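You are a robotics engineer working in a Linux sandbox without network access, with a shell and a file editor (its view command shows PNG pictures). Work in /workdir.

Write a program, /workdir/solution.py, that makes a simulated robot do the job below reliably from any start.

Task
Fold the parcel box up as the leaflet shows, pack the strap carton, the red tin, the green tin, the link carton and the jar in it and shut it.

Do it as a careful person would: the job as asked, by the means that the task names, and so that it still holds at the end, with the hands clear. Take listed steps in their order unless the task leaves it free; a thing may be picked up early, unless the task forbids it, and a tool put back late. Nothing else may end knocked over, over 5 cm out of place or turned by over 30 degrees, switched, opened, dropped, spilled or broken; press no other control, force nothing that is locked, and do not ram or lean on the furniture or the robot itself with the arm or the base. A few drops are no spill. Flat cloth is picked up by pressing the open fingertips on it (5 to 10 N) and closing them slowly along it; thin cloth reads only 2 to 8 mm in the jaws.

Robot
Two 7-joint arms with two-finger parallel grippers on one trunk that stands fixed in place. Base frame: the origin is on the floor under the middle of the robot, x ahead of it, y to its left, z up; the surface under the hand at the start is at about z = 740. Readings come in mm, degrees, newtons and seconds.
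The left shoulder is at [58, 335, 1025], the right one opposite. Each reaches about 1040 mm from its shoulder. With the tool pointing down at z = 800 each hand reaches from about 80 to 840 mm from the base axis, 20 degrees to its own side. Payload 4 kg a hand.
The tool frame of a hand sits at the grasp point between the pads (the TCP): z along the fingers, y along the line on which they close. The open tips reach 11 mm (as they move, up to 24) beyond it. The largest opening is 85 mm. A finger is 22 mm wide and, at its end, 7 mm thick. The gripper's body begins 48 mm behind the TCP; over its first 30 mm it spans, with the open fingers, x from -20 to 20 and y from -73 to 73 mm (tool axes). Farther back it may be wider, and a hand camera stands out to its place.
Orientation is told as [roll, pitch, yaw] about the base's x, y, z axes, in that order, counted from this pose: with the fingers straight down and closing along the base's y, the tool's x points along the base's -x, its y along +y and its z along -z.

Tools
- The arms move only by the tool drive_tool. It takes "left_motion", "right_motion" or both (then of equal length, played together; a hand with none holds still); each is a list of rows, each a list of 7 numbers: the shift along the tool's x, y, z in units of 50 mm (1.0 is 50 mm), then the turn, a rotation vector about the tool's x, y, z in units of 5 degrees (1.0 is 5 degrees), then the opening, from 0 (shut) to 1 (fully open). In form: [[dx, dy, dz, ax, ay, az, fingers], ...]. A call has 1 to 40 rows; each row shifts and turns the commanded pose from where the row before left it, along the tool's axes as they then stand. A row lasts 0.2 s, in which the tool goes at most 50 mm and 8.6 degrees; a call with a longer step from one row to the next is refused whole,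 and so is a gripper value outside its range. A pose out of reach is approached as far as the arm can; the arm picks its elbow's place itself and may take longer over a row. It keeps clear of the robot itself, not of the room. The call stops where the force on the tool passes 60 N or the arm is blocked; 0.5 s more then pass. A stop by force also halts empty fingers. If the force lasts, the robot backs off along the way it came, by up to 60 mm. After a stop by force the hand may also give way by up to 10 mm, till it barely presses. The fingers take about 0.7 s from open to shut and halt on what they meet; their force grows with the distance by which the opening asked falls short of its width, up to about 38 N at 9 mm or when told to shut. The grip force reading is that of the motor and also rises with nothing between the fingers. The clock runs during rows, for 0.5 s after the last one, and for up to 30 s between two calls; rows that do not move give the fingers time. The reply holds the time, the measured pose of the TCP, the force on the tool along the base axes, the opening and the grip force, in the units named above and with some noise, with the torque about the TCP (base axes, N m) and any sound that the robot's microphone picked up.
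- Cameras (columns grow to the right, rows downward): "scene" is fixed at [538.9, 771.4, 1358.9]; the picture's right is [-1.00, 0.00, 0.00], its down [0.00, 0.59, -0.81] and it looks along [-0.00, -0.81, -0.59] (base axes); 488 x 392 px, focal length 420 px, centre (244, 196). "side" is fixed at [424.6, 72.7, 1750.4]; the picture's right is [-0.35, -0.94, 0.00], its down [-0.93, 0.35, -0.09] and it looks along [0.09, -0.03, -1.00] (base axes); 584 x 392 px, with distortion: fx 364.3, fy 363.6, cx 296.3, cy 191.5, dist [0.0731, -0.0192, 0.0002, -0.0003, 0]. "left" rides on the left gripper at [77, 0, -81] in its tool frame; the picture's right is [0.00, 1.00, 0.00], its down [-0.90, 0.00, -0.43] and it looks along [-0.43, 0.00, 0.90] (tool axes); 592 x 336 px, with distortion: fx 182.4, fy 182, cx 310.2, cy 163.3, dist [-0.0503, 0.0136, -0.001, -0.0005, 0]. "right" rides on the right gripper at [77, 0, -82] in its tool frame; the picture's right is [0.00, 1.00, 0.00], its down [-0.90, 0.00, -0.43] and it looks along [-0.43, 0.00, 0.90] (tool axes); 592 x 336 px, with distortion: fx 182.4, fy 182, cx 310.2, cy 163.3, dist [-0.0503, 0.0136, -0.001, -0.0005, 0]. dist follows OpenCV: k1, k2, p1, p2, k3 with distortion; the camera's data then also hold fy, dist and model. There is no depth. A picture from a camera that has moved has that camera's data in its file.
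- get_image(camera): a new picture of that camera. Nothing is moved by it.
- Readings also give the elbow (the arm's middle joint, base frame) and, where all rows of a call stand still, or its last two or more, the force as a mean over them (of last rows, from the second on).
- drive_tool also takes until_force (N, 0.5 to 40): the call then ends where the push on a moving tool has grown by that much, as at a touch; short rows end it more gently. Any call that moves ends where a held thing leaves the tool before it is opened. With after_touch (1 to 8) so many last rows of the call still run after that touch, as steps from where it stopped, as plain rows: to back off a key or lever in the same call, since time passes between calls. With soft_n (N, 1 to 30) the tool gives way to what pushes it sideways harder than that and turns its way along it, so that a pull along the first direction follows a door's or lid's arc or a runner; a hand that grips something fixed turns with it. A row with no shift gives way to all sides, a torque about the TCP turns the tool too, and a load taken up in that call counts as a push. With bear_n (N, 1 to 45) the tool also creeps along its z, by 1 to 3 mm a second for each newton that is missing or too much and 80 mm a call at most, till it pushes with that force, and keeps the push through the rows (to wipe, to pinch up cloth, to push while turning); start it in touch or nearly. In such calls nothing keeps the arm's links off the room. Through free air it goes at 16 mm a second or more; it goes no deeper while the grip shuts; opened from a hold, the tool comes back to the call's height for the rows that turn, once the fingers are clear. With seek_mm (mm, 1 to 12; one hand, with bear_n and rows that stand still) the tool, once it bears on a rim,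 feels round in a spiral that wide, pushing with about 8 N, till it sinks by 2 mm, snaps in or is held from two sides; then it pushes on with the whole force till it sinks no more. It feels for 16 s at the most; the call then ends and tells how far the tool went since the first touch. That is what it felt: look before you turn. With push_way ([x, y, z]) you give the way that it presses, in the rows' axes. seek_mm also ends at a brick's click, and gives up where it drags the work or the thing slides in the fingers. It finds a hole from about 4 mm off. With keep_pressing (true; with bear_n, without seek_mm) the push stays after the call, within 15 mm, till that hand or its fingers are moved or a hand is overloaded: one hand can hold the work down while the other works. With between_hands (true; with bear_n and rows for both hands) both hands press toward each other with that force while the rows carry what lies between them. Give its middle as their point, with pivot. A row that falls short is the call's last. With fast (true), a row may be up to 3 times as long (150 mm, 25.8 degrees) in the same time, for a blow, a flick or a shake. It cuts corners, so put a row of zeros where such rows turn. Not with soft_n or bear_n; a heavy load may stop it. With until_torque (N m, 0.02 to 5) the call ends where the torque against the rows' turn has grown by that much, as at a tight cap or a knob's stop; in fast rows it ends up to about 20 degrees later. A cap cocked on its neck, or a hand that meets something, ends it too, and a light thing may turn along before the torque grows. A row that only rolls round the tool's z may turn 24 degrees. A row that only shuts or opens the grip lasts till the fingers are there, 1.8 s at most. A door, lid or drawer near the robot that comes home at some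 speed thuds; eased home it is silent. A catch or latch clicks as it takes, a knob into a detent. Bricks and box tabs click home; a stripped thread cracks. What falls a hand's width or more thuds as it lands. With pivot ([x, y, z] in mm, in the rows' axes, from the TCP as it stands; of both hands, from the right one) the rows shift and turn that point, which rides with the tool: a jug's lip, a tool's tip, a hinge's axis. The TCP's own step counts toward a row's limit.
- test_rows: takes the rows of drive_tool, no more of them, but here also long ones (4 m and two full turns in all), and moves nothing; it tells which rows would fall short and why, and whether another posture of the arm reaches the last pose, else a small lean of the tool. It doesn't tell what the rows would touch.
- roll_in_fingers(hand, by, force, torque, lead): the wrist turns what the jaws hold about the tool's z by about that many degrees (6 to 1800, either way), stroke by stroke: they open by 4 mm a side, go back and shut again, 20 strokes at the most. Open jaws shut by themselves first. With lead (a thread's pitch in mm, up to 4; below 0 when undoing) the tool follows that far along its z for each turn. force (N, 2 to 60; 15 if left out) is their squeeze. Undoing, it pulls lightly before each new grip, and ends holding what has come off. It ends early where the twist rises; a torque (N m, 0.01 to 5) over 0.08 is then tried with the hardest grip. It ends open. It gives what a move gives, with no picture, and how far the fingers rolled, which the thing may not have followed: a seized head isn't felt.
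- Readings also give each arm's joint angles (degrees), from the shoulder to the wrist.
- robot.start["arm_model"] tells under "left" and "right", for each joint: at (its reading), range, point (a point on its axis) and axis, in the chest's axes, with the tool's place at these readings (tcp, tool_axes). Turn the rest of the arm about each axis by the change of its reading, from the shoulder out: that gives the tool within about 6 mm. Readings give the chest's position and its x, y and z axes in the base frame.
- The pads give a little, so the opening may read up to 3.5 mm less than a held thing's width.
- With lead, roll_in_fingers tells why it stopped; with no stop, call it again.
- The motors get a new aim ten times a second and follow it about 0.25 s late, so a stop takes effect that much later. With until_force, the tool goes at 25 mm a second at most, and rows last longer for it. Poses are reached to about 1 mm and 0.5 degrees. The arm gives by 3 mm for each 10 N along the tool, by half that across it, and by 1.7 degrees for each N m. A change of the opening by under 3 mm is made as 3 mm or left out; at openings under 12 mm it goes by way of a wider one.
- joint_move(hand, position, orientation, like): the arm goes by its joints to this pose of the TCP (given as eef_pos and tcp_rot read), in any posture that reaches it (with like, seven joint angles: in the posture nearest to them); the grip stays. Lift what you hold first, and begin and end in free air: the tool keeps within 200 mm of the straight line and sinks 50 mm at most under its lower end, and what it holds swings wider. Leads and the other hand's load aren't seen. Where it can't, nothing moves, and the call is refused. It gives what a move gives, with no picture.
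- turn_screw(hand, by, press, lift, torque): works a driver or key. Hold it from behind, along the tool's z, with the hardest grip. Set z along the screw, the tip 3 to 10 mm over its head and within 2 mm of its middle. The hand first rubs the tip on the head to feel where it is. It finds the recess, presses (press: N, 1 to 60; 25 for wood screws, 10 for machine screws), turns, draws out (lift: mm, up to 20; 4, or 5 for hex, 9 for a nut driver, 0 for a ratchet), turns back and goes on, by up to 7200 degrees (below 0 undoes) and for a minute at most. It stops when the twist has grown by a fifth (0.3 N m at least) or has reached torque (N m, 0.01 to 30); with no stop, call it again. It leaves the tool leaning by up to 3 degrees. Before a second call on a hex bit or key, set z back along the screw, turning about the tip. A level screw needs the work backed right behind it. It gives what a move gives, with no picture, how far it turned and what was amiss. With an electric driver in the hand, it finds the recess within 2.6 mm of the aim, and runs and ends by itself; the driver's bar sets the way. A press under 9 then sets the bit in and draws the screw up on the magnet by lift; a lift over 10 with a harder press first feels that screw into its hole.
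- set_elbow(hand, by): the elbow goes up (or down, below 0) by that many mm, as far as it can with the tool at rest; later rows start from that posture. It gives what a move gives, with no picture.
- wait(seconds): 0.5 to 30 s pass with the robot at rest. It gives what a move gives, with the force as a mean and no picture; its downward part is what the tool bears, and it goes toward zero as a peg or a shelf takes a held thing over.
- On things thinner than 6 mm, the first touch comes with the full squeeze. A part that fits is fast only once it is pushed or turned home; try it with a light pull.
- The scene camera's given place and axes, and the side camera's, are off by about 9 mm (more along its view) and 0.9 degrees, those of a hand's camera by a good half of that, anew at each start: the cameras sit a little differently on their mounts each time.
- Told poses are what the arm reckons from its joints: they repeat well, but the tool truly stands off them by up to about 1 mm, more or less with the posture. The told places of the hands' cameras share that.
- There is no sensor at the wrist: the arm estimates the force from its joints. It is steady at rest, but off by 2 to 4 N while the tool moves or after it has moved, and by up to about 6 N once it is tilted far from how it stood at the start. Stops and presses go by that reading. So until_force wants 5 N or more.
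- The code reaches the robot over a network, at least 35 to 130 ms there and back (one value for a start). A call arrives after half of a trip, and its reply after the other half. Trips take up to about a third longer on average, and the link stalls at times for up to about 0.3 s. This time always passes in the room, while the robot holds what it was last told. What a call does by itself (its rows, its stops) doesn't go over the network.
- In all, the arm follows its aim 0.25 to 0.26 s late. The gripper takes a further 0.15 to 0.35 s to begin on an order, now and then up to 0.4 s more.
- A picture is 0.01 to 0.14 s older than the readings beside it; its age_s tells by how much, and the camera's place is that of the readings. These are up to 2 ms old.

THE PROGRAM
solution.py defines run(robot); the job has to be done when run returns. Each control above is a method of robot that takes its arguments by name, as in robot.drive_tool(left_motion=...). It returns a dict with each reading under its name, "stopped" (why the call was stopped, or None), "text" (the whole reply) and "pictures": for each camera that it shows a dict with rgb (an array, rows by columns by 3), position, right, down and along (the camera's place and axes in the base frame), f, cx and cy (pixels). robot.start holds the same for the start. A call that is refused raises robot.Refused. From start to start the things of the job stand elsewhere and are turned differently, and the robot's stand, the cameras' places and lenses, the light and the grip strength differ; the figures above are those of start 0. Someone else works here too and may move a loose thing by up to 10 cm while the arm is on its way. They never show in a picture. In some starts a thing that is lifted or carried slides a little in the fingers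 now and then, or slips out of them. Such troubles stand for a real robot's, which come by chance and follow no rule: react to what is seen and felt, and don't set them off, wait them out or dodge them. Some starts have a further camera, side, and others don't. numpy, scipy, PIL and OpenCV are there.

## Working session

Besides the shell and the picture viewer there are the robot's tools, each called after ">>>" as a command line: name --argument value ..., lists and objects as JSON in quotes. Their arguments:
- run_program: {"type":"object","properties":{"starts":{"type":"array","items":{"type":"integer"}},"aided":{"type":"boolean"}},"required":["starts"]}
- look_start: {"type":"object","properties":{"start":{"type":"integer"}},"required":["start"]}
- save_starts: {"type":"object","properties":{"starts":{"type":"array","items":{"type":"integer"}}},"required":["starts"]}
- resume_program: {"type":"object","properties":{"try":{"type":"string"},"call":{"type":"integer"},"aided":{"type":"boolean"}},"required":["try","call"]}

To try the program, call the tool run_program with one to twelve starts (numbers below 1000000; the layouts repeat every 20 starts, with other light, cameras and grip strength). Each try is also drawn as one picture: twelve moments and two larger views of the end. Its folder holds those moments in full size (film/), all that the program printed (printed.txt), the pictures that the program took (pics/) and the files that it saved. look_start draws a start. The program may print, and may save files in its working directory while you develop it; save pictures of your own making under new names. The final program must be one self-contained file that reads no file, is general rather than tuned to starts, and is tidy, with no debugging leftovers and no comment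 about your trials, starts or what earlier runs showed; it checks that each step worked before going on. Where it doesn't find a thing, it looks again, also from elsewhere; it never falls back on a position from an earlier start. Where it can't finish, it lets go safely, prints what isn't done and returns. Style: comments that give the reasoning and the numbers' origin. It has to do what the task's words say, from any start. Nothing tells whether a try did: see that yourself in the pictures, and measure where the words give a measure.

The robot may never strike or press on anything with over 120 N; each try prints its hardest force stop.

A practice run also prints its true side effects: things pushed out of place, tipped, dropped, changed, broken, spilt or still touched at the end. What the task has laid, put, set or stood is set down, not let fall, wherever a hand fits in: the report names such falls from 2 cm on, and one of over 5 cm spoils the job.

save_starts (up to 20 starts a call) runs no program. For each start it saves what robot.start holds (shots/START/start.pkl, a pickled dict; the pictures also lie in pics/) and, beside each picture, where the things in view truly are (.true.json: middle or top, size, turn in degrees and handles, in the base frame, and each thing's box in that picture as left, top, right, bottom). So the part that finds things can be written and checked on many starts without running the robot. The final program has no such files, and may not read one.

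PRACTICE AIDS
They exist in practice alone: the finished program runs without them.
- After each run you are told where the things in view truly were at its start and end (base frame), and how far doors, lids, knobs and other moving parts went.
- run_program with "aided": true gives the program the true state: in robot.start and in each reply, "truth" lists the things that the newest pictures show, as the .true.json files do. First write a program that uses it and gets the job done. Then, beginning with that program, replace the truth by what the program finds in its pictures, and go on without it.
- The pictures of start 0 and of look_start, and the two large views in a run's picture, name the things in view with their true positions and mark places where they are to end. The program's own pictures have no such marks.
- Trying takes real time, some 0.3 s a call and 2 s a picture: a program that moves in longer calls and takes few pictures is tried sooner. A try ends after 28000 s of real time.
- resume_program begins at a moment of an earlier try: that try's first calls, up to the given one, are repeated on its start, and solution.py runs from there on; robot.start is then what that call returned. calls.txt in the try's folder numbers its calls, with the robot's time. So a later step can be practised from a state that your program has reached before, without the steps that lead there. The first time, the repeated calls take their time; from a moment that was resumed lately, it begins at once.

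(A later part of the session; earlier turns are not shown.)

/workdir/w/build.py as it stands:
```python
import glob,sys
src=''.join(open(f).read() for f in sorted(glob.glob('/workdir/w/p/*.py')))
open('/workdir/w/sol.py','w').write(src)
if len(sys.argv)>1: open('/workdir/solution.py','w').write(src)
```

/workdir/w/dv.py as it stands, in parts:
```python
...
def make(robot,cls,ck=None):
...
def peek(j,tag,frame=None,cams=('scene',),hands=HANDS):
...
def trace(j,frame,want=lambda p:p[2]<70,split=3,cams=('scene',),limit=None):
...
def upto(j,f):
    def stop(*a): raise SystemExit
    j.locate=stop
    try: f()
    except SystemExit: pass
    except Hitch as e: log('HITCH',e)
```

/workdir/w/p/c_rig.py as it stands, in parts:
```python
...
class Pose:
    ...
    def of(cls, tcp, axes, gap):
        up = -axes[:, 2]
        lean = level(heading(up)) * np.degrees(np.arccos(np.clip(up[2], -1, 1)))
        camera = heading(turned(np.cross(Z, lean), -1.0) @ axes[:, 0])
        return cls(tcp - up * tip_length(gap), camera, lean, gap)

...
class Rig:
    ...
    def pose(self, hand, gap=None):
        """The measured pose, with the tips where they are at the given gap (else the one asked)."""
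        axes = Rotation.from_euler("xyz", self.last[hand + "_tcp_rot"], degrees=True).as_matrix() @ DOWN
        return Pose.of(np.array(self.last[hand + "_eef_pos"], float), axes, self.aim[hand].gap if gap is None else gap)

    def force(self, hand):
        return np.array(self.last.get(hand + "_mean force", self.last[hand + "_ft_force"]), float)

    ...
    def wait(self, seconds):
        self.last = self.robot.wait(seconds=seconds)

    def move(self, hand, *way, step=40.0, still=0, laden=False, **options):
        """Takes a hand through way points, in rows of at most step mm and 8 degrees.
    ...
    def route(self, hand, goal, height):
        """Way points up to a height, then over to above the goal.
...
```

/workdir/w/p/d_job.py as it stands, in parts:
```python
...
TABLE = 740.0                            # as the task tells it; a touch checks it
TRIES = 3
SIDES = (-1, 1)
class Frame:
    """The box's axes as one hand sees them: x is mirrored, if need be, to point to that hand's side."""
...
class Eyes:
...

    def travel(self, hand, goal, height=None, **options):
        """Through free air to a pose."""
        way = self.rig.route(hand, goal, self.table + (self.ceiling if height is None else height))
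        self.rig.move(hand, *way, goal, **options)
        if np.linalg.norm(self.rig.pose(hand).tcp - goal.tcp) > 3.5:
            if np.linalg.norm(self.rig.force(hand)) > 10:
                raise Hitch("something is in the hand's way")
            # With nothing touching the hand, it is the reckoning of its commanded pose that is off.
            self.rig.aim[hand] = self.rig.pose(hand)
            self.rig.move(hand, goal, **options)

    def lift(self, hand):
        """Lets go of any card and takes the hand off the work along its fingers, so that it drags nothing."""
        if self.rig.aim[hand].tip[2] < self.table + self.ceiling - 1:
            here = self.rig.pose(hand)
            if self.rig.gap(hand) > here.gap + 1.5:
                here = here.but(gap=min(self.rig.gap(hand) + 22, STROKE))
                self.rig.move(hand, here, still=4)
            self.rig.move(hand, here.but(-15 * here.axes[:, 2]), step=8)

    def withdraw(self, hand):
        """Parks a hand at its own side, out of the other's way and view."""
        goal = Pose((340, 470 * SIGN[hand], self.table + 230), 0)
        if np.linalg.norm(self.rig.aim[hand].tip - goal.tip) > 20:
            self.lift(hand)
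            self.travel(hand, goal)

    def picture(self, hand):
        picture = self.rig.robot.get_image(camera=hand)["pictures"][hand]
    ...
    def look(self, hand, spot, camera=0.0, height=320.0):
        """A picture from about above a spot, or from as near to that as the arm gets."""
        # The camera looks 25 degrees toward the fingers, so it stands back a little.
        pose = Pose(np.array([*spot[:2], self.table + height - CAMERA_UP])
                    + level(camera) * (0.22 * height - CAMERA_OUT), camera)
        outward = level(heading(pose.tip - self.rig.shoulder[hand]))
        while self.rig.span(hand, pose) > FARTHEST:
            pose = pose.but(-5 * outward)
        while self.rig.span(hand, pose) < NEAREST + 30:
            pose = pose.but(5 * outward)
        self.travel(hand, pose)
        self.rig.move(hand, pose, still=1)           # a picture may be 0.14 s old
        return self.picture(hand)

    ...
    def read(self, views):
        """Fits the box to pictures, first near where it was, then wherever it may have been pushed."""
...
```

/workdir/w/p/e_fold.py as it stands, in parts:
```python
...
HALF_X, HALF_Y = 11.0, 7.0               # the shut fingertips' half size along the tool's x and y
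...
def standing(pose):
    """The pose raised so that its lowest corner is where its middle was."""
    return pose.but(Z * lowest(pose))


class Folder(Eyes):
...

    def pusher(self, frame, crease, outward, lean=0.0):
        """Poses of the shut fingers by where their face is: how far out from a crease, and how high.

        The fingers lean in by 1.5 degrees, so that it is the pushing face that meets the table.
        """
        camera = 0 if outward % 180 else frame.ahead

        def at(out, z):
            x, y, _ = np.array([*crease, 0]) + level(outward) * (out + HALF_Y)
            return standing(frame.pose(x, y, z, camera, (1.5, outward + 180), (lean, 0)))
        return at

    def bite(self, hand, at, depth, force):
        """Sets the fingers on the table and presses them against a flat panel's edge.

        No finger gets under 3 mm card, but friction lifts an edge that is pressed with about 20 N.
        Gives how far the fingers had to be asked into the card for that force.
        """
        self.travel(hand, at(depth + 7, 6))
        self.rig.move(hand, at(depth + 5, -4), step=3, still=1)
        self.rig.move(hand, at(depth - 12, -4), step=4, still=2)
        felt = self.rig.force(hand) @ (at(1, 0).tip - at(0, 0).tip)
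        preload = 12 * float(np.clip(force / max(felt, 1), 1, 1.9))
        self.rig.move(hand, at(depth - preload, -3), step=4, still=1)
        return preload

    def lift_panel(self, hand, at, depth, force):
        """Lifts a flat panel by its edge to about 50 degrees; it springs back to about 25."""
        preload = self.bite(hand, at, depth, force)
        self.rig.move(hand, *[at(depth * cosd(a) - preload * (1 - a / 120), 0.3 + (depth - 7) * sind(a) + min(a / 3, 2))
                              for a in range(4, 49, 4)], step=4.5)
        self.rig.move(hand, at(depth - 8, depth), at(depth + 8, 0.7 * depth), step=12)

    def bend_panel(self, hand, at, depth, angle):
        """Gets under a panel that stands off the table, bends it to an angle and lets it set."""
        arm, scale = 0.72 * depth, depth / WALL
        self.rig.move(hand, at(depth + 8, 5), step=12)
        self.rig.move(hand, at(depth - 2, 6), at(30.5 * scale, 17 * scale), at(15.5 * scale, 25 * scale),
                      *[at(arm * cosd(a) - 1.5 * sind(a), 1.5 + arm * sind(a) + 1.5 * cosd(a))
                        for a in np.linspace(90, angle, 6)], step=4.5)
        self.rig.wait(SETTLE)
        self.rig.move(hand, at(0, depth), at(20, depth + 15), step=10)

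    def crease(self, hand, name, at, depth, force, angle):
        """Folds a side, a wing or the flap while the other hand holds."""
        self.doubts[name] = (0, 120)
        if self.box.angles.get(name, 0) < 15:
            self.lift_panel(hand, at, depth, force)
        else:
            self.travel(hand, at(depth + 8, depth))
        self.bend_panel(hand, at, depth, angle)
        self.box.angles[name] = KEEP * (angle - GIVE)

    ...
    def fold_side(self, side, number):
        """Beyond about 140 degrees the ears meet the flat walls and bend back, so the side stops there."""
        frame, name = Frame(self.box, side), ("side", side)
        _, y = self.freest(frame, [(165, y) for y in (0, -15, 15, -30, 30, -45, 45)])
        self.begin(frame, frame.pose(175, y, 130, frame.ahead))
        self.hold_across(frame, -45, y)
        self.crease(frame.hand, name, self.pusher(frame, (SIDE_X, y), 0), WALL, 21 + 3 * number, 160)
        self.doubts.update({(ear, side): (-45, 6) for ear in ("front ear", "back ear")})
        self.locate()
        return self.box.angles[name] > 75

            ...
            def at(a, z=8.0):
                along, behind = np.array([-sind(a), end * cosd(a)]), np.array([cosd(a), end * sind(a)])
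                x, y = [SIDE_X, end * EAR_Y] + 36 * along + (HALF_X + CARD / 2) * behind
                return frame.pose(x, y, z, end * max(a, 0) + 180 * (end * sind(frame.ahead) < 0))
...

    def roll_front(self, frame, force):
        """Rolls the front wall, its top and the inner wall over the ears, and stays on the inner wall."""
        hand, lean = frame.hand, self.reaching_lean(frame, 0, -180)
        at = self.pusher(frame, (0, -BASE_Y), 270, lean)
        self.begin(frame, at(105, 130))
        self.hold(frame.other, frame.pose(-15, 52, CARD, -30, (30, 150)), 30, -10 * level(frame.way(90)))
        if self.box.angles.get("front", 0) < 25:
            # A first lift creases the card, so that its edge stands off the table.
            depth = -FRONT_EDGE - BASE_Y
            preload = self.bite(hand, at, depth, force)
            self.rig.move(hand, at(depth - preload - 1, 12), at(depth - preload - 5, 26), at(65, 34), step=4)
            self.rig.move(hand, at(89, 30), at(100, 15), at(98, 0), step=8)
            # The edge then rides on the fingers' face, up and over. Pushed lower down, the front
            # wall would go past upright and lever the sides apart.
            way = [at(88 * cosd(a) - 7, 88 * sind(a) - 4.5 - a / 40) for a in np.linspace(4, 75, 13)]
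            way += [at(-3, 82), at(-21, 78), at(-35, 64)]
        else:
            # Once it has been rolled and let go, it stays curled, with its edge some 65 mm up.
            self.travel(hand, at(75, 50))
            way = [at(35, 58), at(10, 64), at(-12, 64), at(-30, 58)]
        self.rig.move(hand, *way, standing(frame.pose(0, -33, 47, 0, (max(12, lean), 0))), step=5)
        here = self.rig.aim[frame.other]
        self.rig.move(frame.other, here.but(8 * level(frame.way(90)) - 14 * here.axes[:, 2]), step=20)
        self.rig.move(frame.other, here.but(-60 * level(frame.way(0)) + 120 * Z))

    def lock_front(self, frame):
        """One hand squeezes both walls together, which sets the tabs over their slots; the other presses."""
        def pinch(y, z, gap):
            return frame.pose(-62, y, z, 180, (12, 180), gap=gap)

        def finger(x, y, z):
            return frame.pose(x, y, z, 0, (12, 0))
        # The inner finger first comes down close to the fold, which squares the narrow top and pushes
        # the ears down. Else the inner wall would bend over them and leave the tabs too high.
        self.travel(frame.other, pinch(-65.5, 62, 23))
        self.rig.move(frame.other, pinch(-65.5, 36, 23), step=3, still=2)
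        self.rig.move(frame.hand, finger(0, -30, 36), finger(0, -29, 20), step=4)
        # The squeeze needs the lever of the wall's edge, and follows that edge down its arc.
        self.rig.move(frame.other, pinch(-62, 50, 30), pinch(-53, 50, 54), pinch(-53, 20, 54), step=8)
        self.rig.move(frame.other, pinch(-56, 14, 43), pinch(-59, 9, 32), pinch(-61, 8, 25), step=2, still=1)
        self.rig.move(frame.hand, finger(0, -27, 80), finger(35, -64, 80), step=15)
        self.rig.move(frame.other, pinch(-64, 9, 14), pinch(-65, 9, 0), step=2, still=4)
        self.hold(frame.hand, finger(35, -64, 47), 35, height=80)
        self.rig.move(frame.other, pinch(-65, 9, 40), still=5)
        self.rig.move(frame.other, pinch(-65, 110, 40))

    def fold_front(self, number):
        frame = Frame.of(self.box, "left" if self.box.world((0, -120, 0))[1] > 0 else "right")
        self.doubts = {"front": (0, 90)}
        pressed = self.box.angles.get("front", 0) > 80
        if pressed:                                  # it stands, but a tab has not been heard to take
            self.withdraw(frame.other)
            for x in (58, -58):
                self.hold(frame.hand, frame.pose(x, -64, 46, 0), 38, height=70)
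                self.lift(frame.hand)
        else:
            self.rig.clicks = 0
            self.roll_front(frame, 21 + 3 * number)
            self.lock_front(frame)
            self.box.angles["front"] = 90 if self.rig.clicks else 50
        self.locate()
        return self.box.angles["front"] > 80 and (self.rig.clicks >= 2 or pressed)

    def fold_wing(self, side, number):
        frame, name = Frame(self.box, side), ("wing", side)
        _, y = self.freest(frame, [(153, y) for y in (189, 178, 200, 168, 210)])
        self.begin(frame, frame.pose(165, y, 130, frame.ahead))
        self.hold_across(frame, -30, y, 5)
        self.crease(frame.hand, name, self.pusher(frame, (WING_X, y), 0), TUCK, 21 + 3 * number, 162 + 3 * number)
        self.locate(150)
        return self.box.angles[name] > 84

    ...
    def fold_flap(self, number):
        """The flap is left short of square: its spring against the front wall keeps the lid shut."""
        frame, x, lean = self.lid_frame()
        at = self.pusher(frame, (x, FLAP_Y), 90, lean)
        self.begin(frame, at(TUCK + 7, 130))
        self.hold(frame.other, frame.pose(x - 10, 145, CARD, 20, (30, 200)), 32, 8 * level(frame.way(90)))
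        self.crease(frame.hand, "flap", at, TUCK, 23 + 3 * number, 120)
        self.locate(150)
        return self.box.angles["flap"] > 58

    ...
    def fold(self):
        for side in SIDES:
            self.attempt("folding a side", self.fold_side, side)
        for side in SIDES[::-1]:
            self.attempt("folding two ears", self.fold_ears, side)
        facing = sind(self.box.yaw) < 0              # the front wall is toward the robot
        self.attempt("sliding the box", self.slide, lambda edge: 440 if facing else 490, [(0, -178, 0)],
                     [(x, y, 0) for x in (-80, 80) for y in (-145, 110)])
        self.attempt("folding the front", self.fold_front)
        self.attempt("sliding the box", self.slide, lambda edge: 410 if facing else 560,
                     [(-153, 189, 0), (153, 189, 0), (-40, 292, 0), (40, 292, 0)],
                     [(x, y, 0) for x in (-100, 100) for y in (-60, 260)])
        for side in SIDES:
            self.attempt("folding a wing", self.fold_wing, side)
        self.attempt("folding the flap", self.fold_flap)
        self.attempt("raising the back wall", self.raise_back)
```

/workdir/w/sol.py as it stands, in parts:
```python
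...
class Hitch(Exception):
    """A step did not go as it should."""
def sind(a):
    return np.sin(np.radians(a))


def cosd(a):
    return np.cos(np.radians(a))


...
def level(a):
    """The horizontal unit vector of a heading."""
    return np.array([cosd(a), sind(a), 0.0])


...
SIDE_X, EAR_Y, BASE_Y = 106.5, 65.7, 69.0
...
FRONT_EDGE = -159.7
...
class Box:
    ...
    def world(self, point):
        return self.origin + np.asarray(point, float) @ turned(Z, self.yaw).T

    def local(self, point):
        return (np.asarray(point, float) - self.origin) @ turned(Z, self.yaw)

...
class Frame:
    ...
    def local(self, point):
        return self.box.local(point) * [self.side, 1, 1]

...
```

```bash
cd /workdir/w; python3 - <<'E'
s=open('p/d_job.py').read()
a=s.index("    def travel(self"); b=s.index("    def lift(self")
s=s[:a]+'''    def travel(self, hand, goal, height=None, **options):
        """Through free air to a pose. The arm's error there is taken out for the moves that follow."""
        way = self.rig.route(hand, goal, self.table + (self.ceiling if height is None else height))
        self.rig.move(hand, *way, goal, still=1, **options)
        error = np.linalg.norm(self.rig.lag(hand))
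        if error > 3 and np.linalg.norm(self.rig.force(hand)) > 10:
            raise Hitch("something is in the hand's way")
        if error > 1.2:
            self.rig.aim[hand] = self.rig.pose(hand)
            self.rig.move(hand, goal, **options)

'''+s[b:]
s=s.replace('''        self.travel(hand, pose)
        self.rig.move(hand, pose, still=1)           # a picture may be 0.14 s old
        return self.picture(hand)''','''        self.rig.move(hand, *self.rig.route(hand, pose, self.table + self.ceiling), pose, still=3)
        return self.picture(hand)                    # the still rows: a picture may be 0.14 s old''')
s=s.replace('''            self.lift(hand)
            self.travel(hand, goal)

    def picture''','''            self.lift(hand)
            self.rig.move(hand, *self.rig.route(hand, goal, self.table + self.ceiling), goal)

    def picture''')
s=s.replace("TRIES = 3","TRIES = 4")
open('p/d_job.py','w').write(s)
s=open('p/c_rig.py').read()
s=s.replace('''    def force(self, hand):''','''    def lag(self, hand):
        """How far the hand stands off its commanded pose: a finer sense of touch than the force."""
        return self.pose(hand).tip - self.aim[hand].tip

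    def force(self, hand):''')
open('p/c_rig.py','w').write(s)
s=open('p/e_fold.py').read()
a=s.index("    def bite(self"); b=s.index("    def bend_panel")
s=s[:a]+'''    def lift_edge(self, hand, at, depth, way, seconds=0.0):
        """Lifts a flat panel's edge along a way, given as (out, z) for no push, and lets it down again.

        No finger gets under 3 mm card, but friction lifts an edge that is pressed with 15 to 20 N.
        """
        outward = at(1, 0).tip - at(0, 0).tip
        for start in (5, 8, 11):
            self.travel(hand, at(depth + start + 2, 6), 50 if start > 5 else None)
            self.rig.move(hand, at(depth + start, -5), step=3, still=1)
            self.rig.move(hand, at(depth - 12, -5), step=4, still=2)
            preload = 12 * float(np.clip(19 / max(self.rig.force(hand) @ outward, 1), 1, 1.7))
            self.rig.move(hand, at(depth - preload, -4), step=4, still=1)
            self.rig.move(hand, *[at(out - preload * share, z) for out, z, share in way], step=4.5, still=1)
            caught = self.rig.lag(hand) @ outward > 2.5
            if caught and seconds:
                self.rig.wait(seconds)
            top = way[-1][1]
            self.rig.move(hand, at(depth - 6, top + 4), at(depth + 14, top - 4), step=10)
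            if caught:
                return
        raise Hitch("the card's edge did not come up")

'''+s[b:]
s=s.replace('''            self.lift_panel(hand, at, depth, force)
''','''            # Lifted to about 50 degrees, it springs back to about 25.
            self.lift_edge(hand, at, depth, [(depth * cosd(a), 0.3 + (depth - 7) * sind(a) + min(a / 3, 2), 1 - a / 120)
                                             for a in range(4, 49, 4)])
''')
s=s.replace("def crease(self, hand, name, at, depth, force, angle)","def crease(self, hand, name, at, depth, angle)")
s=s.replace("WALL, 21 + 3 * number, 160)","WALL, 160)").replace("TUCK, 21 + 3 * number, 162","TUCK, 162").replace("TUCK, 23 + 3 * number, 120)","TUCK, 120)")
s=s.replace("def roll_front(self, frame, force)","def roll_front(self, frame)").replace("self.roll_front(frame, 21 + 3 * number)","self.roll_front(frame)")
a=s.index("            # A first lift creases the card"); b=s.index("            # The edge then rides")
s=s[:a]+'''            # A first lift curls the card, so that its edge stands well above the ledge that the
            # fingers' backs have 6 mm from the tip.
            self.lift_edge(hand, at, -FRONT_EDGE - BASE_Y, [(90, 12, 1), (86, 26, 1), (79, 34, 0.8), (71, 41, 0.7)], 4)
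            self.rig.move(hand, at(105, 1), step=12)
'''+s[b:]
open('p/e_fold.py','w').write(s)
E
python3 build.py
cat > ../solution.py <<'E'
import sys; sys.path.insert(0,'/workdir/w')
from dv import *
import dv
def run(robot):
    j=make(robot,Folder,'/workdir/runs/063_start5/ck6.pkl')
    frame=Frame.of(j.box,"left" if j.box.world((0, -120, 0))[1] > 0 else "right")
    trace(j,frame,split=0,want=lambda p:p[2]<55 and p[1]<0 and p[2]>0,cams=('scene','side'))
    upto(j,j.fold)
E
```

```text
(no output)
```

>>> resume_program --try "runs/063_start5" --call 154 --aided true

```text
start 5: the program ran to its end; ended at 451 s after 52 calls; force stops 0; side effects: post left front ear is still touched; picture: runs/069_start5/film.png
truly, at the start (base frame, mm): parcel box middle [444.0, -42.0, 741.0], turned -102.0 degrees; strap carton middle [380.0, 196.0, 749.0], turned -115.0 degrees; parcel box inside top [446.0, -42.0, 743.0], turned -102.0 degrees; red tin middle [611.0, 256.0, 752.0], turned -151.0 degrees; green tin middle [448.0, -223.0, 752.0], turned 117.0 degrees; link carton middle [684.0, -258.0, 749.0], turned -71.0 degrees; jar middle [435.0, -393.0, 754.0], turned 143.0 degrees; parcel box left back ear middle [559.0, 64.0, 741.0], turned to 0.0 degrees (shut 90.0, open 0.0); parcel box left side middle [471.0, 83.0, 741.0], turned to 0.0 degrees (shut 90.0, open 0.0); parcel box left lid wing middle [644.0, 36.0, 741.0], turned to 0.0 degrees (shut 90.0, open 0.0); parcel box back wall middle [533.0, -61.0, 741.0], turned to -0.0 degrees (shut 90.0, open 0.0); parcel box left front ear middle [380.0, 102.0, 741.0], turned to -0.0 degrees (shut 90.0, open 0.0); parcel box right back ear middle [506.0, -186.0, 741.0], turned to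 0.0 degrees (shut 90.0, open 0.0); parcel box right lid wing middle [595.0, -195.0, 741.0], turned to 0.0 degrees (shut 90.0, open 0.0); parcel box lid middle [617.0, -79.0, 741.0], turned to -0.0 degrees (shut 90.0, open 0.0); parcel box right side middle [417.0, -167.0, 741.0], turned to 0.0 degrees (shut 90.0, open 0.0)
truly, at the end (base frame, mm): parcel box middle [510.0, 1.0, 742.0], turned -90.0 degrees; strap carton middle [380.0, 196.0, 749.0], turned -115.0 degrees; parcel box inside top [512.0, 1.0, 743.0], turned -90.0 degrees; red tin middle [611.0, 256.0, 752.0], turned -151.0 degrees; green tin middle [448.0, -223.0, 752.0], turned 117.0 degrees; link carton middle [684.0, -258.0, 749.0], turned -71.0 degrees; jar middle [435.0, -393.0, 754.0], turned 143.0 degrees; parcel box left front ear middle [444.0, 81.0, 766.0], turned to 89.6 degrees (shut 90.0, open 0.0); parcel box right front ear middle [440.0, -81.0, 765.0], turned to 80.9 degrees (shut 90.0, open 0.0); parcel box front wall middle [419.0, 0.0, 745.0], turned to 8.8 degrees (shut 90.0, open 0.0); parcel box left side middle [509.0, 109.0, 764.0], turned to 86.0 degrees (shut 90.0, open 0.0); parcel box wall top middle [395.0, 0.0, 750.0], turned to 20.9 degrees (shut 90.0, open 0.0); parcel box inner wall middle [374.0, 0.0, 762.0], turned to -0.7 degrees (shut 90.0, open 0.0); parcel box right side middle [510.0, -107.0, 763.0], turned to 86.5 degrees (shut 90.0, open 0.0); parcel box left back ear middle [577.0, 85.0, 765.0], turned to 84.8 degrees (shut 90.0, open 0.0); parcel box right back ear middle [578.0, -82.0, 765.0], turned to 84.9 degrees (shut 90.0, open 0.0)
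truly, parts that move: parcel box left back ear turns from 90 (shut) to 0 (open) degrees: 0 at the start, 0 to 84.9 on the way, 84.8 at the end; parcel box left side turns from 90 (shut) to 0 (open) degrees: 0 at the start, 0 to 86.6 on the way, 86 at the end; parcel box left lid wing turns from 90 (shut) to 0 (open) degrees: 0 at the start, 0 to 0.1 on the way, 0.1 at the end; parcel box back wall turns from 90 (shut) to 0 (open) degrees: -0 at the start, -0 to 0.3 on the way, -0 at the end; parcel box left front ear turns from 90 (shut) to 0 (open) degrees: -0 at the start, -0 to 89.6 on the way, 89.6 at the end; parcel box right back ear turns from 90 (shut) to 0 (open) degrees: 0 at the start, 0 to 85 on the way, 84.9 at the end; parcel box right lid wing turns from 90 (shut) to 0 (open) degrees: 0 at the start, 0 to 0 on the way, 0 at the end; parcel box lid turns from 90 (shut) to 0 (open) degrees: -0 at the start, -0 to 0.1 on the way, 0 at the end
folding the front: the holding hand found nothing to press on
```

```bash
/workdir/w/lg | cut -c1-220
```

```text
== /workdir/runs/069_start5
STEP 6 call 154 t=378 folding the front []
  [  -0.  -173.7    6.2] n161 l[-14.3  51.6   7.7] F[-4.3  6.  24.6] r[  -0.6 -174.3    7.3] F[-0.7  0.1  1. ] | [-0.   1.8  1. ] 0.3 t0 S-=87 FE+=81
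  [  -0.  -173.7    6.2] n164 l[-14.2  51.6   7.7] F[-4.1  5.8 24.4] r[  -0.  -173.7    6.2] F[-0.1 -0.3  0.3] | [-0.   1.8  1. ] 0.3 t0 S-=87 FE+=81
  [  -0.  -136.5   41.2] n170 l[-13.8  52.6   7.8] F[-3.5  7.1 22.9] r[  -0.1 -140.6   41.9] F[ 0.6 -8.1  0.7] | [-0.   2.8  1. ] 0.3 t0 front=2 top=42 inner=15 S-=86 FE-=83 FE+=81
  [  -0.  -180.7   37.2] n174 l[-13.7  52.4   7.8] F[-3.4  6.8 23.3] r[  -0.3 -180.5   37.2] F[-1.1 -0.1 -1.3] | [1.  2.8 1. ] 0.3 t0 top=21 S-=86 FE-=83
  [  -0.  -181.     1.2] n177 l[-13.6  52.2   7.8] F[-3.6  6.6 23.5] r[   0.5 -180.5    1.4] F[ 0.1  0.5 -0.2] | [1.  1.8 1. ] 0.3 t0 top=21 S-=86 FE-=83
  [ -0.  -33.   49.3] n181 l[-13.4  51.6   7.8] F[-3.8  6.1 23.8] r[  0.5 -32.9  49. ] F[0.3 0.8 0. ] | [1.  1.8 1. ] 0.3 t0 front=11 top=21 S-=86 FE-=83 FE+=81
  [-62.  -65.5  36. ] n187 l[-61.7 -65.7  35.5] F[-0.9  0.3  1.7] g22.8 r[  0.4 -32.5  48.7] F[ 1.2  1.8 -0.5] | [-3.   2.8  2. ] 0.3 t0 front=11 top=21 S-=86 FE-=83 S+=86 FE+=81
  [  0. -29.  20.] n190 l[-61.6 -65.7  35.6] F[-0.7  0.3  1.8] g22.8 r[  1.3 -28.3  19.3] F[-0.9  1.9 -0.8] | [-3.   2.8  2. ] 0.3 t0 front=11 top=21 S-=86 FE-=83 S+=86 FE+=81
  [-62. -53.  20.] n193 l[-61.7 -53.9  19.4] F[-0.7 -0.1  1.2] g54.1 r[  0.8 -28.6  19.7] F[-0.9  1.9 -0.8] | [-3.   2.8  2. ] 0.3 t0 front=11 top=21 S-=86 FE-=83 S+=86 FE+=81
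  [-62. -61.   8.] n196 l[-60.7 -61.7   8.2] F[-1.3  0.5  1.6] g25.3 r[  0.9 -28.7  19.7] F[-0.8  1.9 -0.9] | [-3.   1.8  2. ] 0.3 t0 front=8 top=21 S-=86 FE-=83 S+=86 FE+=81
  [-62. -65.   9.] n200 l[-61.1 -65.7   8.3] F[-1.5  0.9  0.6] g2.8 r[ 35.1 -63.2  79.5] F[ 2.4 -0.2 -1. ] | [-4.   0.8  2. ] 0.3 t0 front=9 top=21 S-=86 FE-=90 S+=86 FE+=81
  [ 35.  -64.   54.3] n203 l[-61.1 -65.6   8.4] F[-1.5  1.1  0.5] g2.8 r[ 35.1 -63.6  54. ] F[ 0.5  1.3 -0.4] | [-4.   0.8  2. ] 0.3 t0 front=9 top=21 S-=86 FE-=90 S+=86 FE+=81
  [ 35.  -64.   37.6] n206 l[-61.1 -65.7   8.3] F[-1.5  1.1  0.5] g2.8 r[ 35.8 -64.   37.3] F[-0.6  0.2  0.7] | [-4.   0.8  2. ] 0.3 t0 front=9 top=21 S-=86 FE-=90 S+=86 FE+=81
 HITCH the holding hand found nothing to press on ['File "/workdir/w/sol.py", line 980, in fold_front', 'File "/workdir/w/sol.py", line 964, in lock_front']
```

```bash
cd /workdir/w; cat > ../solution.py <<'E'
import sys; sys.path.insert(0,'/workdir/w')
from dv import *
import dv
def run(robot):
    j=make(robot,Folder,'/workdir/runs/063_start5/ck6.pkl')
    frame=Frame.of(j.box,"left" if j.box.world((0, -120, 0))[1] > 0 else "right")
    mv=j.rig.move
    def move(h,*w,**k):
        if len(w)<15: return mv(h,*w,**k)
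        peek(j,'before',frame,('scene','side'),hands=[h])
        for p in w[:11]:
            mv(h,p,**k); peek(j,frame.local(p.tip),frame,('scene','side'),hands=[h])
        raise SystemExit
    j.rig.move=move
    upto(j,j.fold)
E
```

```text
(no output)
```

>>> resume_program --try "runs/063_start5" --call 154 --aided true

```text
start 5: the program ran to its end; ended at 425 s after 48 calls; force stops 0; side effects: post is still touched; post inner is still touched; picture: runs/070_start5/film.png
truly, at the start (base frame, mm): parcel box middle [444.0, -42.0, 741.0], turned -102.0 degrees; strap carton middle [380.0, 196.0, 749.0], turned -115.0 degrees; parcel box inside top [446.0, -42.0, 743.0], turned -102.0 degrees; red tin middle [611.0, 256.0, 752.0], turned -151.0 degrees; green tin middle [448.0, -223.0, 752.0], turned 117.0 degrees; link carton middle [684.0, -258.0, 749.0], turned -71.0 degrees; jar middle [435.0, -393.0, 754.0], turned 143.0 degrees; parcel box left back ear middle [559.0, 64.0, 741.0], turned to 0.0 degrees (shut 90.0, open 0.0); parcel box left side middle [471.0, 83.0, 741.0], turned to 0.0 degrees (shut 90.0, open 0.0); parcel box left lid wing middle [644.0, 36.0, 741.0], turned to 0.0 degrees (shut 90.0, open 0.0); parcel box back wall middle [533.0, -61.0, 741.0], turned to -0.0 degrees (shut 90.0, open 0.0); parcel box left front ear middle [380.0, 102.0, 741.0], turned to -0.0 degrees (shut 90.0, open 0.0); parcel box right back ear middle [506.0, -186.0, 741.0], turned to 0.0 degrees (shut 90.0, open 0.0); parcel box right lid wing middle [595.0, -195.0, 741.0], turned to 0.0 degrees (shut 90.0, open 0.0); parcel box lid middle [617.0, -79.0, 741.0], turned to -0.0 degrees (shut 90.0, open 0.0); parcel box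 right side middle [417.0, -167.0, 741.0], turned to 0.0 degrees (shut 90.0, open 0.0)
truly, at the end (base frame, mm): parcel box middle [512.0, -4.0, 741.0], turned -90.0 degrees; strap carton middle [380.0, 196.0, 749.0], turned -115.0 degrees; parcel box inside top [513.0, -4.0, 743.0], turned -90.0 degrees; red tin middle [611.0, 256.0, 752.0], turned -151.0 degrees; green tin middle [448.0, -223.0, 752.0], turned 117.0 degrees; link carton middle [684.0, -258.0, 749.0], turned -71.0 degrees; jar middle [435.0, -393.0, 754.0], turned 143.0 degrees; parcel box inner wall middle [411.0, -3.0, 799.0], turned to 9.3 degrees (shut 90.0, open 0.0); parcel box back wall middle [603.0, -4.0, 741.0], turned to 0.2 degrees (shut 90.0, open 0.0); parcel box left back ear middle [580.0, 80.0, 764.0], turned to 84.9 degrees (shut 90.0, open 0.0); parcel box wall top middle [411.0, -3.0, 774.0], turned to 40.2 degrees (shut 90.0, open 0.0); parcel box front wall middle [427.0, -3.0, 756.0], turned to 42.9 degrees (shut 90.0, open 0.0); parcel box left side middle [512.0, 104.0, 763.0], turned to 86.5 degrees (shut 90.0, open 0.0); parcel box right back ear middle [579.0, -88.0, 765.0], turned to 84.9 degrees (shut 90.0, open 0.0); parcel box left front ear middle [443.0, 78.0, 765.0], turned to 83.4 degrees (shut 90.0, open 0.0); parcel box right front ear middle [442.0, -85.0, 765.0], turned to 81.8 degrees (shut 90.0, open 0.0)
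truly, parts that move: parcel box left back ear turns from 90 (shut) to 0 (open) degrees: 0 at the start, 0 to 84.9 on the way, 84.9 at the end; parcel box left side turns from 90 (shut) to 0 (open) degrees: 0 at the start, 0 to 86.6 on the way, 86.5 at the end; parcel box left lid wing turns from 90 (shut) to 0 (open) degrees: 0 at the start, 0 to 0.1 on the way, 0.1 at the end; parcel box back wall turns from 90 (shut) to 0 (open) degrees: -0 at the start, -0 to 0.2 on the way, 0.2 at the end; parcel box left front ear turns from 90 (shut) to 0 (open) degrees: -0 at the start, -0 to 83.5 on the way, 83.4 at the end; parcel box right back ear turns from 90 (shut) to 0 (open) degrees: 0 at the start, 0 to 85 on the way, 84.9 at the end; parcel box right lid wing turns from 90 (shut) to 0 (open) degrees: 0 at the start, 0 to 0 on the way, 0 at the end; parcel box lid turns from 90 (shut) to 0 (open) degrees: -0 at the start, -0 to 0.1 on the way, 0.1 at the end
```

```bash
/workdir/w/lg | cut -c1-220
```

```text
== /workdir/runs/070_start5
STEP 6 call 154 t=378 folding the front []
  before n169 r[   0.6 -180.1    1.1] F[-0.2  1.4  0.6] | [-0.   1.8  1. ] 0.3 t0 top=19 S-=86 FE-=83
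  [  -0.  -156.8    1.7] n172 r[  -0.8 -168.     1.8] F[  2.6 -18.1   5.3] | [-0.   2.8  1. ] 0.3 t0 top=20 S-=86 FE+=81
  [  -0.  -155.7   10.6] n175 r[  -0.8 -163.7   10.7] F[  2.  -12.2   4.7] | [-0.   2.8  1. ] 0.3 t0 top=28 inner=4 S-=86 FE-=83 FE+=81
  [  -0.  -153.7   19.3] n178 r[  -0.7 -157.6   19.3] F[ 0.9 -6.7  3.1] | [-0.   2.8  1. ] 0.3 t0 top=37 inner=8 S-=86 FE-=83 FE+=81
  [  -0.  -150.7   27.7] n181 r[  -0.8 -153.2   27.4] F[ 0.  -4.5 -0.2] | [-0.   2.8  1. ] 0.3 t0 front=6 top=38 inner=8 S-=86 FE-=83 FE+=81
  [  -0.  -146.9   35.9] n184 r[  -0.6 -148.6   35.1] F[-0.2 -1.9 -3.6] | [-0.   2.8  1. ] 0.3 t0 front=12 top=38 inner=8 S-=86 FE-=83 FE+=81
  [  -0.  -142.3   43.5] n187 r[  -0.3 -143.5   42.6] F[ 0.  -3.9 -1.6] | [-0.   2.8  1. ] 0.3 t0 front=17 top=39 inner=8 S-=86 FE-=83 FE+=81
  [  -0.  -136.9   50.7] n190 r[  -0.2 -138.3   49.5] F[-0.4 -3.   0.2] | [-0.   2.8  1. ] 0.3 t0 front=22 top=39 inner=9 S-=86 FE-=83 FE+=81
  [  -0.  -130.8   57.2] n193 r[  -0.2 -131.8   57.5] F[-0.3 -3.6  1. ] | [-0.   2.8  1. ] 0.3 t0 front=26 top=40 inner=9 S-=86 FE-=83 FE+=81
  [  -0.  -124.    63.1] n196 r[  -0.1 -124.9   62.5] F[-1.3 -2.6 -0.3] | [-0.   2.8  1. ] 0.3 t0 front=32 top=40 inner=9 S-=86 FE-=83 FE+=81
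  [  -0.  -116.6   68.3] n199 r[  -0.2 -117.4   67.8] F[ 1.2 -2.5 -0.2] | [1.  2.8 1. ] 0.3 t0 front=38 top=40 inner=9 S-=86 FE-=83 FE+=81
  [  -0.  -108.7   72.6] n202 r[  -0.2 -110.    72.3] F[-0.1 -1.8  1.5] | [1.  2.8 1. ] 0.3 t0 front=43 top=40 inner=9 S-=86 FE-=83 FE+=82
```

```bash
cd /workdir/w; python3 - <<'E'
s=open('p/e_fold.py').read()
a=s.index("    def pusher(self"); b=s.index("    def lift_edge")
s=s[:a]+'''    def pusher(self, frame, crease, outward, lean=0.0, flank=False):
        """Poses of the shut fingers by where their face is: how far out from a crease, and how high.

        The face is a finger's back, which takes least room but has a ledge 6 mm from the tip, or
        else the flat flank. The fingers lean in a little, so that this face meets the table.
        """
        camera = outward if flank else 0 if outward % 180 else frame.ahead

        def at(out, z):
            x, y, _ = np.array([*crease, 0]) + level(outward) * (out + (HALF_X if flank else HALF_Y))
            return standing(frame.pose(x, y, z, camera, (1, outward + 180), (lean, 0)))
        return at

'''+s[b:]
s=s.replace("at = self.pusher(frame, (0, -BASE_Y), 270, lean)","at = self.pusher(frame, (0, -BASE_Y), 270, lean, flank=True)")
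s=s.replace('''            # A first lift curls the card, so that its edge stands well above the ledge that the
            # fingers' backs have 6 mm from the tip.
''','''            # A first lift curls the card, so that its edge then meets the fingers 15 mm from their tip.
''')
s=s.replace("self.rig.move(hand, at(105, 1), step=12)","self.rig.move(hand, at(98, 1), step=12)")
s=s.replace("way = [at(88 * cosd(a) - 7, 88 * sind(a) - 4.5 - a / 40) for a in np.linspace(4, 75, 13)]","way = [at(88 * cosd(a) - 12, 88 * sind(a) - 4.5 - a / 12) for a in np.linspace(4, 75, 13)]")
s=s.replace("way += [at(-3, 82), at(-21, 78), at(-35, 64)]","way += [at(-8, 78), at(-26, 76), at(-40, 64)]")
s=s.replace("standing(frame.pose(0, -33, 47, 0, (max(12, lean), 0))), step=5)","standing(frame.pose(0, -33, 47, 270, (max(12, lean), 0))), step=5)")
s=s.replace('''        def finger(x, y, z):
            return frame.pose(x, y, z, 0, (12, 0))''','''        def finger(x, y, z, camera=270):
            return frame.pose(x, y, z, camera, (12, 0))''')
s=s.replace("finger(0, -30, 36), finger(0, -29, 20), step=4)","finger(0, -28, 36), finger(0, -26, 19), step=4)")
s=s.replace("finger(0, -27, 80), finger(35, -64, 80), step=15)","finger(0, -24, 80), finger(35, -64, 80, 0), step=15)").replace("finger(35, -64, 47), 35","finger(35, -64, 47, 0), 35")
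s=s.replace("[(0, -178, 0)],","[(0, -182, 0)],")
open('p/e_fold.py','w').write(s)
E
python3 build.py
cat > ../solution.py <<'E'
import sys; sys.path.insert(0,'/workdir/w')
from dv import *
import dv
def run(robot):
    j=make(robot,Folder,'/workdir/runs/063_start5/ck6.pkl')
    frame=Frame.of(j.box,"left" if j.box.world((0, -120, 0))[1] > 0 else "right")
    trace(j,frame,split=0,want=lambda p:p[2]<53 and p[1]<0 and p[2]>6.5,cams=('scene','side'))
    upto(j,j.fold)
E
```

```text
(no output)
```

>>> resume_program --try "runs/063_start5" --call 154 --aided true

```text
start 5: the program ran to its end; ended at 475 s after 55 calls; force stops 0; side effects: post roll is still touched; post inner is still touched; picture: runs/071_start5/film.png
truly, at the start (base frame, mm): parcel box middle [444.0, -42.0, 741.0], turned -102.0 degrees; strap carton middle [380.0, 196.0, 749.0], turned -115.0 degrees; parcel box inside top [446.0, -42.0, 743.0], turned -102.0 degrees; red tin middle [611.0, 256.0, 752.0], turned -151.0 degrees; green tin middle [448.0, -223.0, 752.0], turned 117.0 degrees; link carton middle [684.0, -258.0, 749.0], turned -71.0 degrees; jar middle [435.0, -393.0, 754.0], turned 143.0 degrees; parcel box left back ear middle [559.0, 64.0, 741.0], turned to 0.0 degrees (shut 90.0, open 0.0); parcel box left side middle [471.0, 83.0, 741.0], turned to 0.0 degrees (shut 90.0, open 0.0); parcel box left lid wing middle [644.0, 36.0, 741.0], turned to 0.0 degrees (shut 90.0, open 0.0); parcel box back wall middle [533.0, -61.0, 741.0], turned to -0.0 degrees (shut 90.0, open 0.0); parcel box left front ear middle [380.0, 102.0, 741.0], turned to -0.0 degrees (shut 90.0, open 0.0); parcel box right back ear middle [506.0, -186.0, 741.0], turned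 to 0.0 degrees (shut 90.0, open 0.0); parcel box right lid wing middle [595.0, -195.0, 741.0], turned to 0.0 degrees (shut 90.0, open 0.0); parcel box lid middle [617.0, -79.0, 741.0], turned to -0.0 degrees (shut 90.0, open 0.0); parcel box right side middle [417.0, -167.0, 741.0], turned to 0.0 degrees (shut 90.0, open 0.0)
truly, at the end (base frame, mm): parcel box middle [507.0, -4.0, 741.0], turned -90.0 degrees; strap carton middle [380.0, 196.0, 749.0], turned -115.0 degrees; parcel box inside top [509.0, -4.0, 743.0], turned -90.0 degrees; red tin middle [611.0, 256.0, 752.0], turned -151.0 degrees; green tin middle [448.0, -223.0, 752.0], turned 117.0 degrees; link carton middle [684.0, -258.0, 749.0], turned -71.0 degrees; jar middle [435.0, -393.0, 754.0], turned 143.0 degrees; parcel box wall top middle [440.0, -4.0, 785.0], turned to 78.7 degrees (shut 90.0, open 0.0); parcel box inner wall middle [449.0, -4.0, 765.0], turned to 88.9 degrees (shut 90.0, open 0.0); parcel box front wall middle [437.0, -4.0, 763.0], turned to 88.5 degrees (shut 90.0, open 0.0); parcel box right front ear middle [441.0, -84.0, 763.0], turned to 89.5 degrees (shut 90.0, open 0.0); parcel box right side middle [507.0, -111.0, 763.0], turned to 89.3 degrees (shut 90.0, open 0.0); parcel box left front ear middle [441.0, 76.0, 764.0], turned to 89.4 degrees (shut 90.0, open 0.0); parcel box left side middle [507.0, 103.0, 763.0], turned to 88.2 degrees (shut 90.0, open 0.0); parcel box right back ear middle [575.0, -86.0, 763.0], turned to 84.8 degrees (shut 90.0, open 0.0); parcel box left back ear middle [575.0, 79.0, 764.0], turned to 84.7 degrees (shut 90.0, open 0.0)
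truly, parts that move: parcel box left back ear turns from 90 (shut) to 0 (open) degrees: 0 at the start, 0 to 84.9 on the way, 84.7 at the end; parcel box left side turns from 90 (shut) to 0 (open) degrees: 0 at the start, 0 to 90 on the way, 88.2 at the end; parcel box left lid wing turns from 90 (shut) to 0 (open) degrees: 0 at the start, 0 to 0.1 on the way, 0.1 at the end; parcel box back wall turns from 90 (shut) to 0 (open) degrees: -0 at the start, -0 to 0.2 on the way, 0 at the end; parcel box left front ear turns from 90 (shut) to 0 (open) degrees: -0 at the start, -0 to 98.9 on the way, 89.4 at the end; parcel box right back ear turns from 90 (shut) to 0 (open) degrees: 0 at the start, 0 to 85 on the way, 84.8 at the end; parcel box right lid wing turns from 90 (shut) to 0 (open) degrees: 0 at the start, 0 to 0 on the way, 0 at the end; parcel box lid turns from 90 (shut) to 0 (open) degrees: -0 at the start, -0 to 0.1 on the way, 0 at the end
```

```bash
/workdir/w/lg | cut -c1-220
```

```text
== /workdir/runs/071_start5
STEP 6 call 154 t=378 folding the front []
  [  -0.  -139.9   41.2] n165 l[-14.1  53.2   7.7] F[-2.8  8.3 23. ] r[   0.4 -145.5   42.7] F[ 2.1 -5.6  3.2] | [1.  3.8 1. ] 0.3 t0 front=4 top=42 inner=15 S-=86 FE-=83 FE+=81
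  [  -0.  -184.7   37.2] n169 l[-14.1  52.8   7.7] F[-3.   7.7 23.6] r[  -0.4 -185.3   39. ] F[0.5 1.1 0.6] | [1.  2.8 1. ] 0.3 t0 top=21 S-=86 FE-=83
  [ -0.  -33.   48.5] n174 l[-13.9  52.3   7.7] F[-2.9  7.5 23.7] r[ -0.7 -34.2  51.9] F[-0.1 -1.3  5.8] | [1.  2.8 1. ] 0.3 t0 front=91 top=70 inner=13 S-=86 FE-=98 FE+=99
  [-62.  -65.5  36. ] n180 l[-61.4 -61.1  43.9] F[-1.7  4.4 13.6] g26.0 r[  0.3 -34.4  49.3] F[0.6 1.1 2.2] | [1.  2.8 2. ] 0.3 t0 front=85 top=96 inner=8 S-=90 FE-=89 S+=90 FE+=89
  [  0. -26.  19.] n184 l[-61.3 -62.   41.4] F[-0.5  1.   1.2] g22.8 r[ -1.5 -25.3  20.1] F[0.1 2.3 5.2] | [1.  2.8 1. ] 0.3 t0 front=88 top=98 inner=40 S-=90 FE-=90 S+=90 FE+=90
  [  0. -26.  19.] n186 l[-61.3 -62.   41.4] F[-0.5  1.   1.2] g22.8 r[ -1.5 -25.3  20.1] F[0.1 2.3 5.2] | [1.  2.8 1. ] 0.3 t0 front=88 top=98 inner=40 S-=90 FE-=90 S+=90 FE+=90
  [-62. -53.  20.] n189 l[-62.1 -52.6  18.5] F[-0.4  1.   1.6] g54.1 r[ -1.5 -25.3  19.8] F[-0.8  2.   4.5] | [1.  2.8 1. ] 0.3 t0 front=88 top=98 inner=40 S-=90 FE-=90 S+=90 FE+=90
  [-62. -61.   8.] n192 l[-61.5 -59.1   9.2] F[-0.9  2.4  4.5] g25.3 r[ -0.1 -27.4  16.9] F[ 0.3 -0.5 -1.9] | [ 2.  -0.2  1. ] 0.3 t0 front=89 top=98 inner=60 S-=90 FE-=90 S+=90 FE+=90
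  [-62. -65.   9.] n196 l[-61.7 -64.4   8.8] F[-0.7  1.5  3.6] g23.7 r[ 34.9 -66.4  77.9] F[-0.9 -0.1 -0.5] | [ 2.  -5.2  2. ] 0.3 t0 front=88 top=92 inner=67 S-=89 FE-=90 S+=90 FE+=90
  [ 35.  -64.   37.6] n202 l[-62.1 -64.7   7.9] F[-1.4  0.6  1.3] g17.9 r[ 32.8 -62.8  47.4] F[ 0.9 -0.4 17.3] | [ 2.  -2.2  1. ] 0.3 t0 front=89 top=78 inner=90 S-=88 FE-=90 S+=90 FE+=90
  [ 35. -64.  26.] n205 l[-62.2 -64.8   7.9] F[-2.   0.9  0.7] g17.7 r[ 32.7 -62.6  46.9] F[ 5.7 -4.2 40.7] | [ 1.  -2.2  1. ] 0.3 t0 front=89 top=77 inner=91 S-=88 FE-=90 S+=89 FE+=90
  [-62. -65.   9.] n208 l[-62.1 -65.2   7.8] F[-1.6  0.   1.7] g39.6 r[ 32.6 -62.7  46.9] F[ 6.1 -4.5 40.6] | [ 1.  -2.2  1. ] 0.3 t0 front=89 top=78 inner=90 S-=88 FE-=90 S+=89 FE+=90
```

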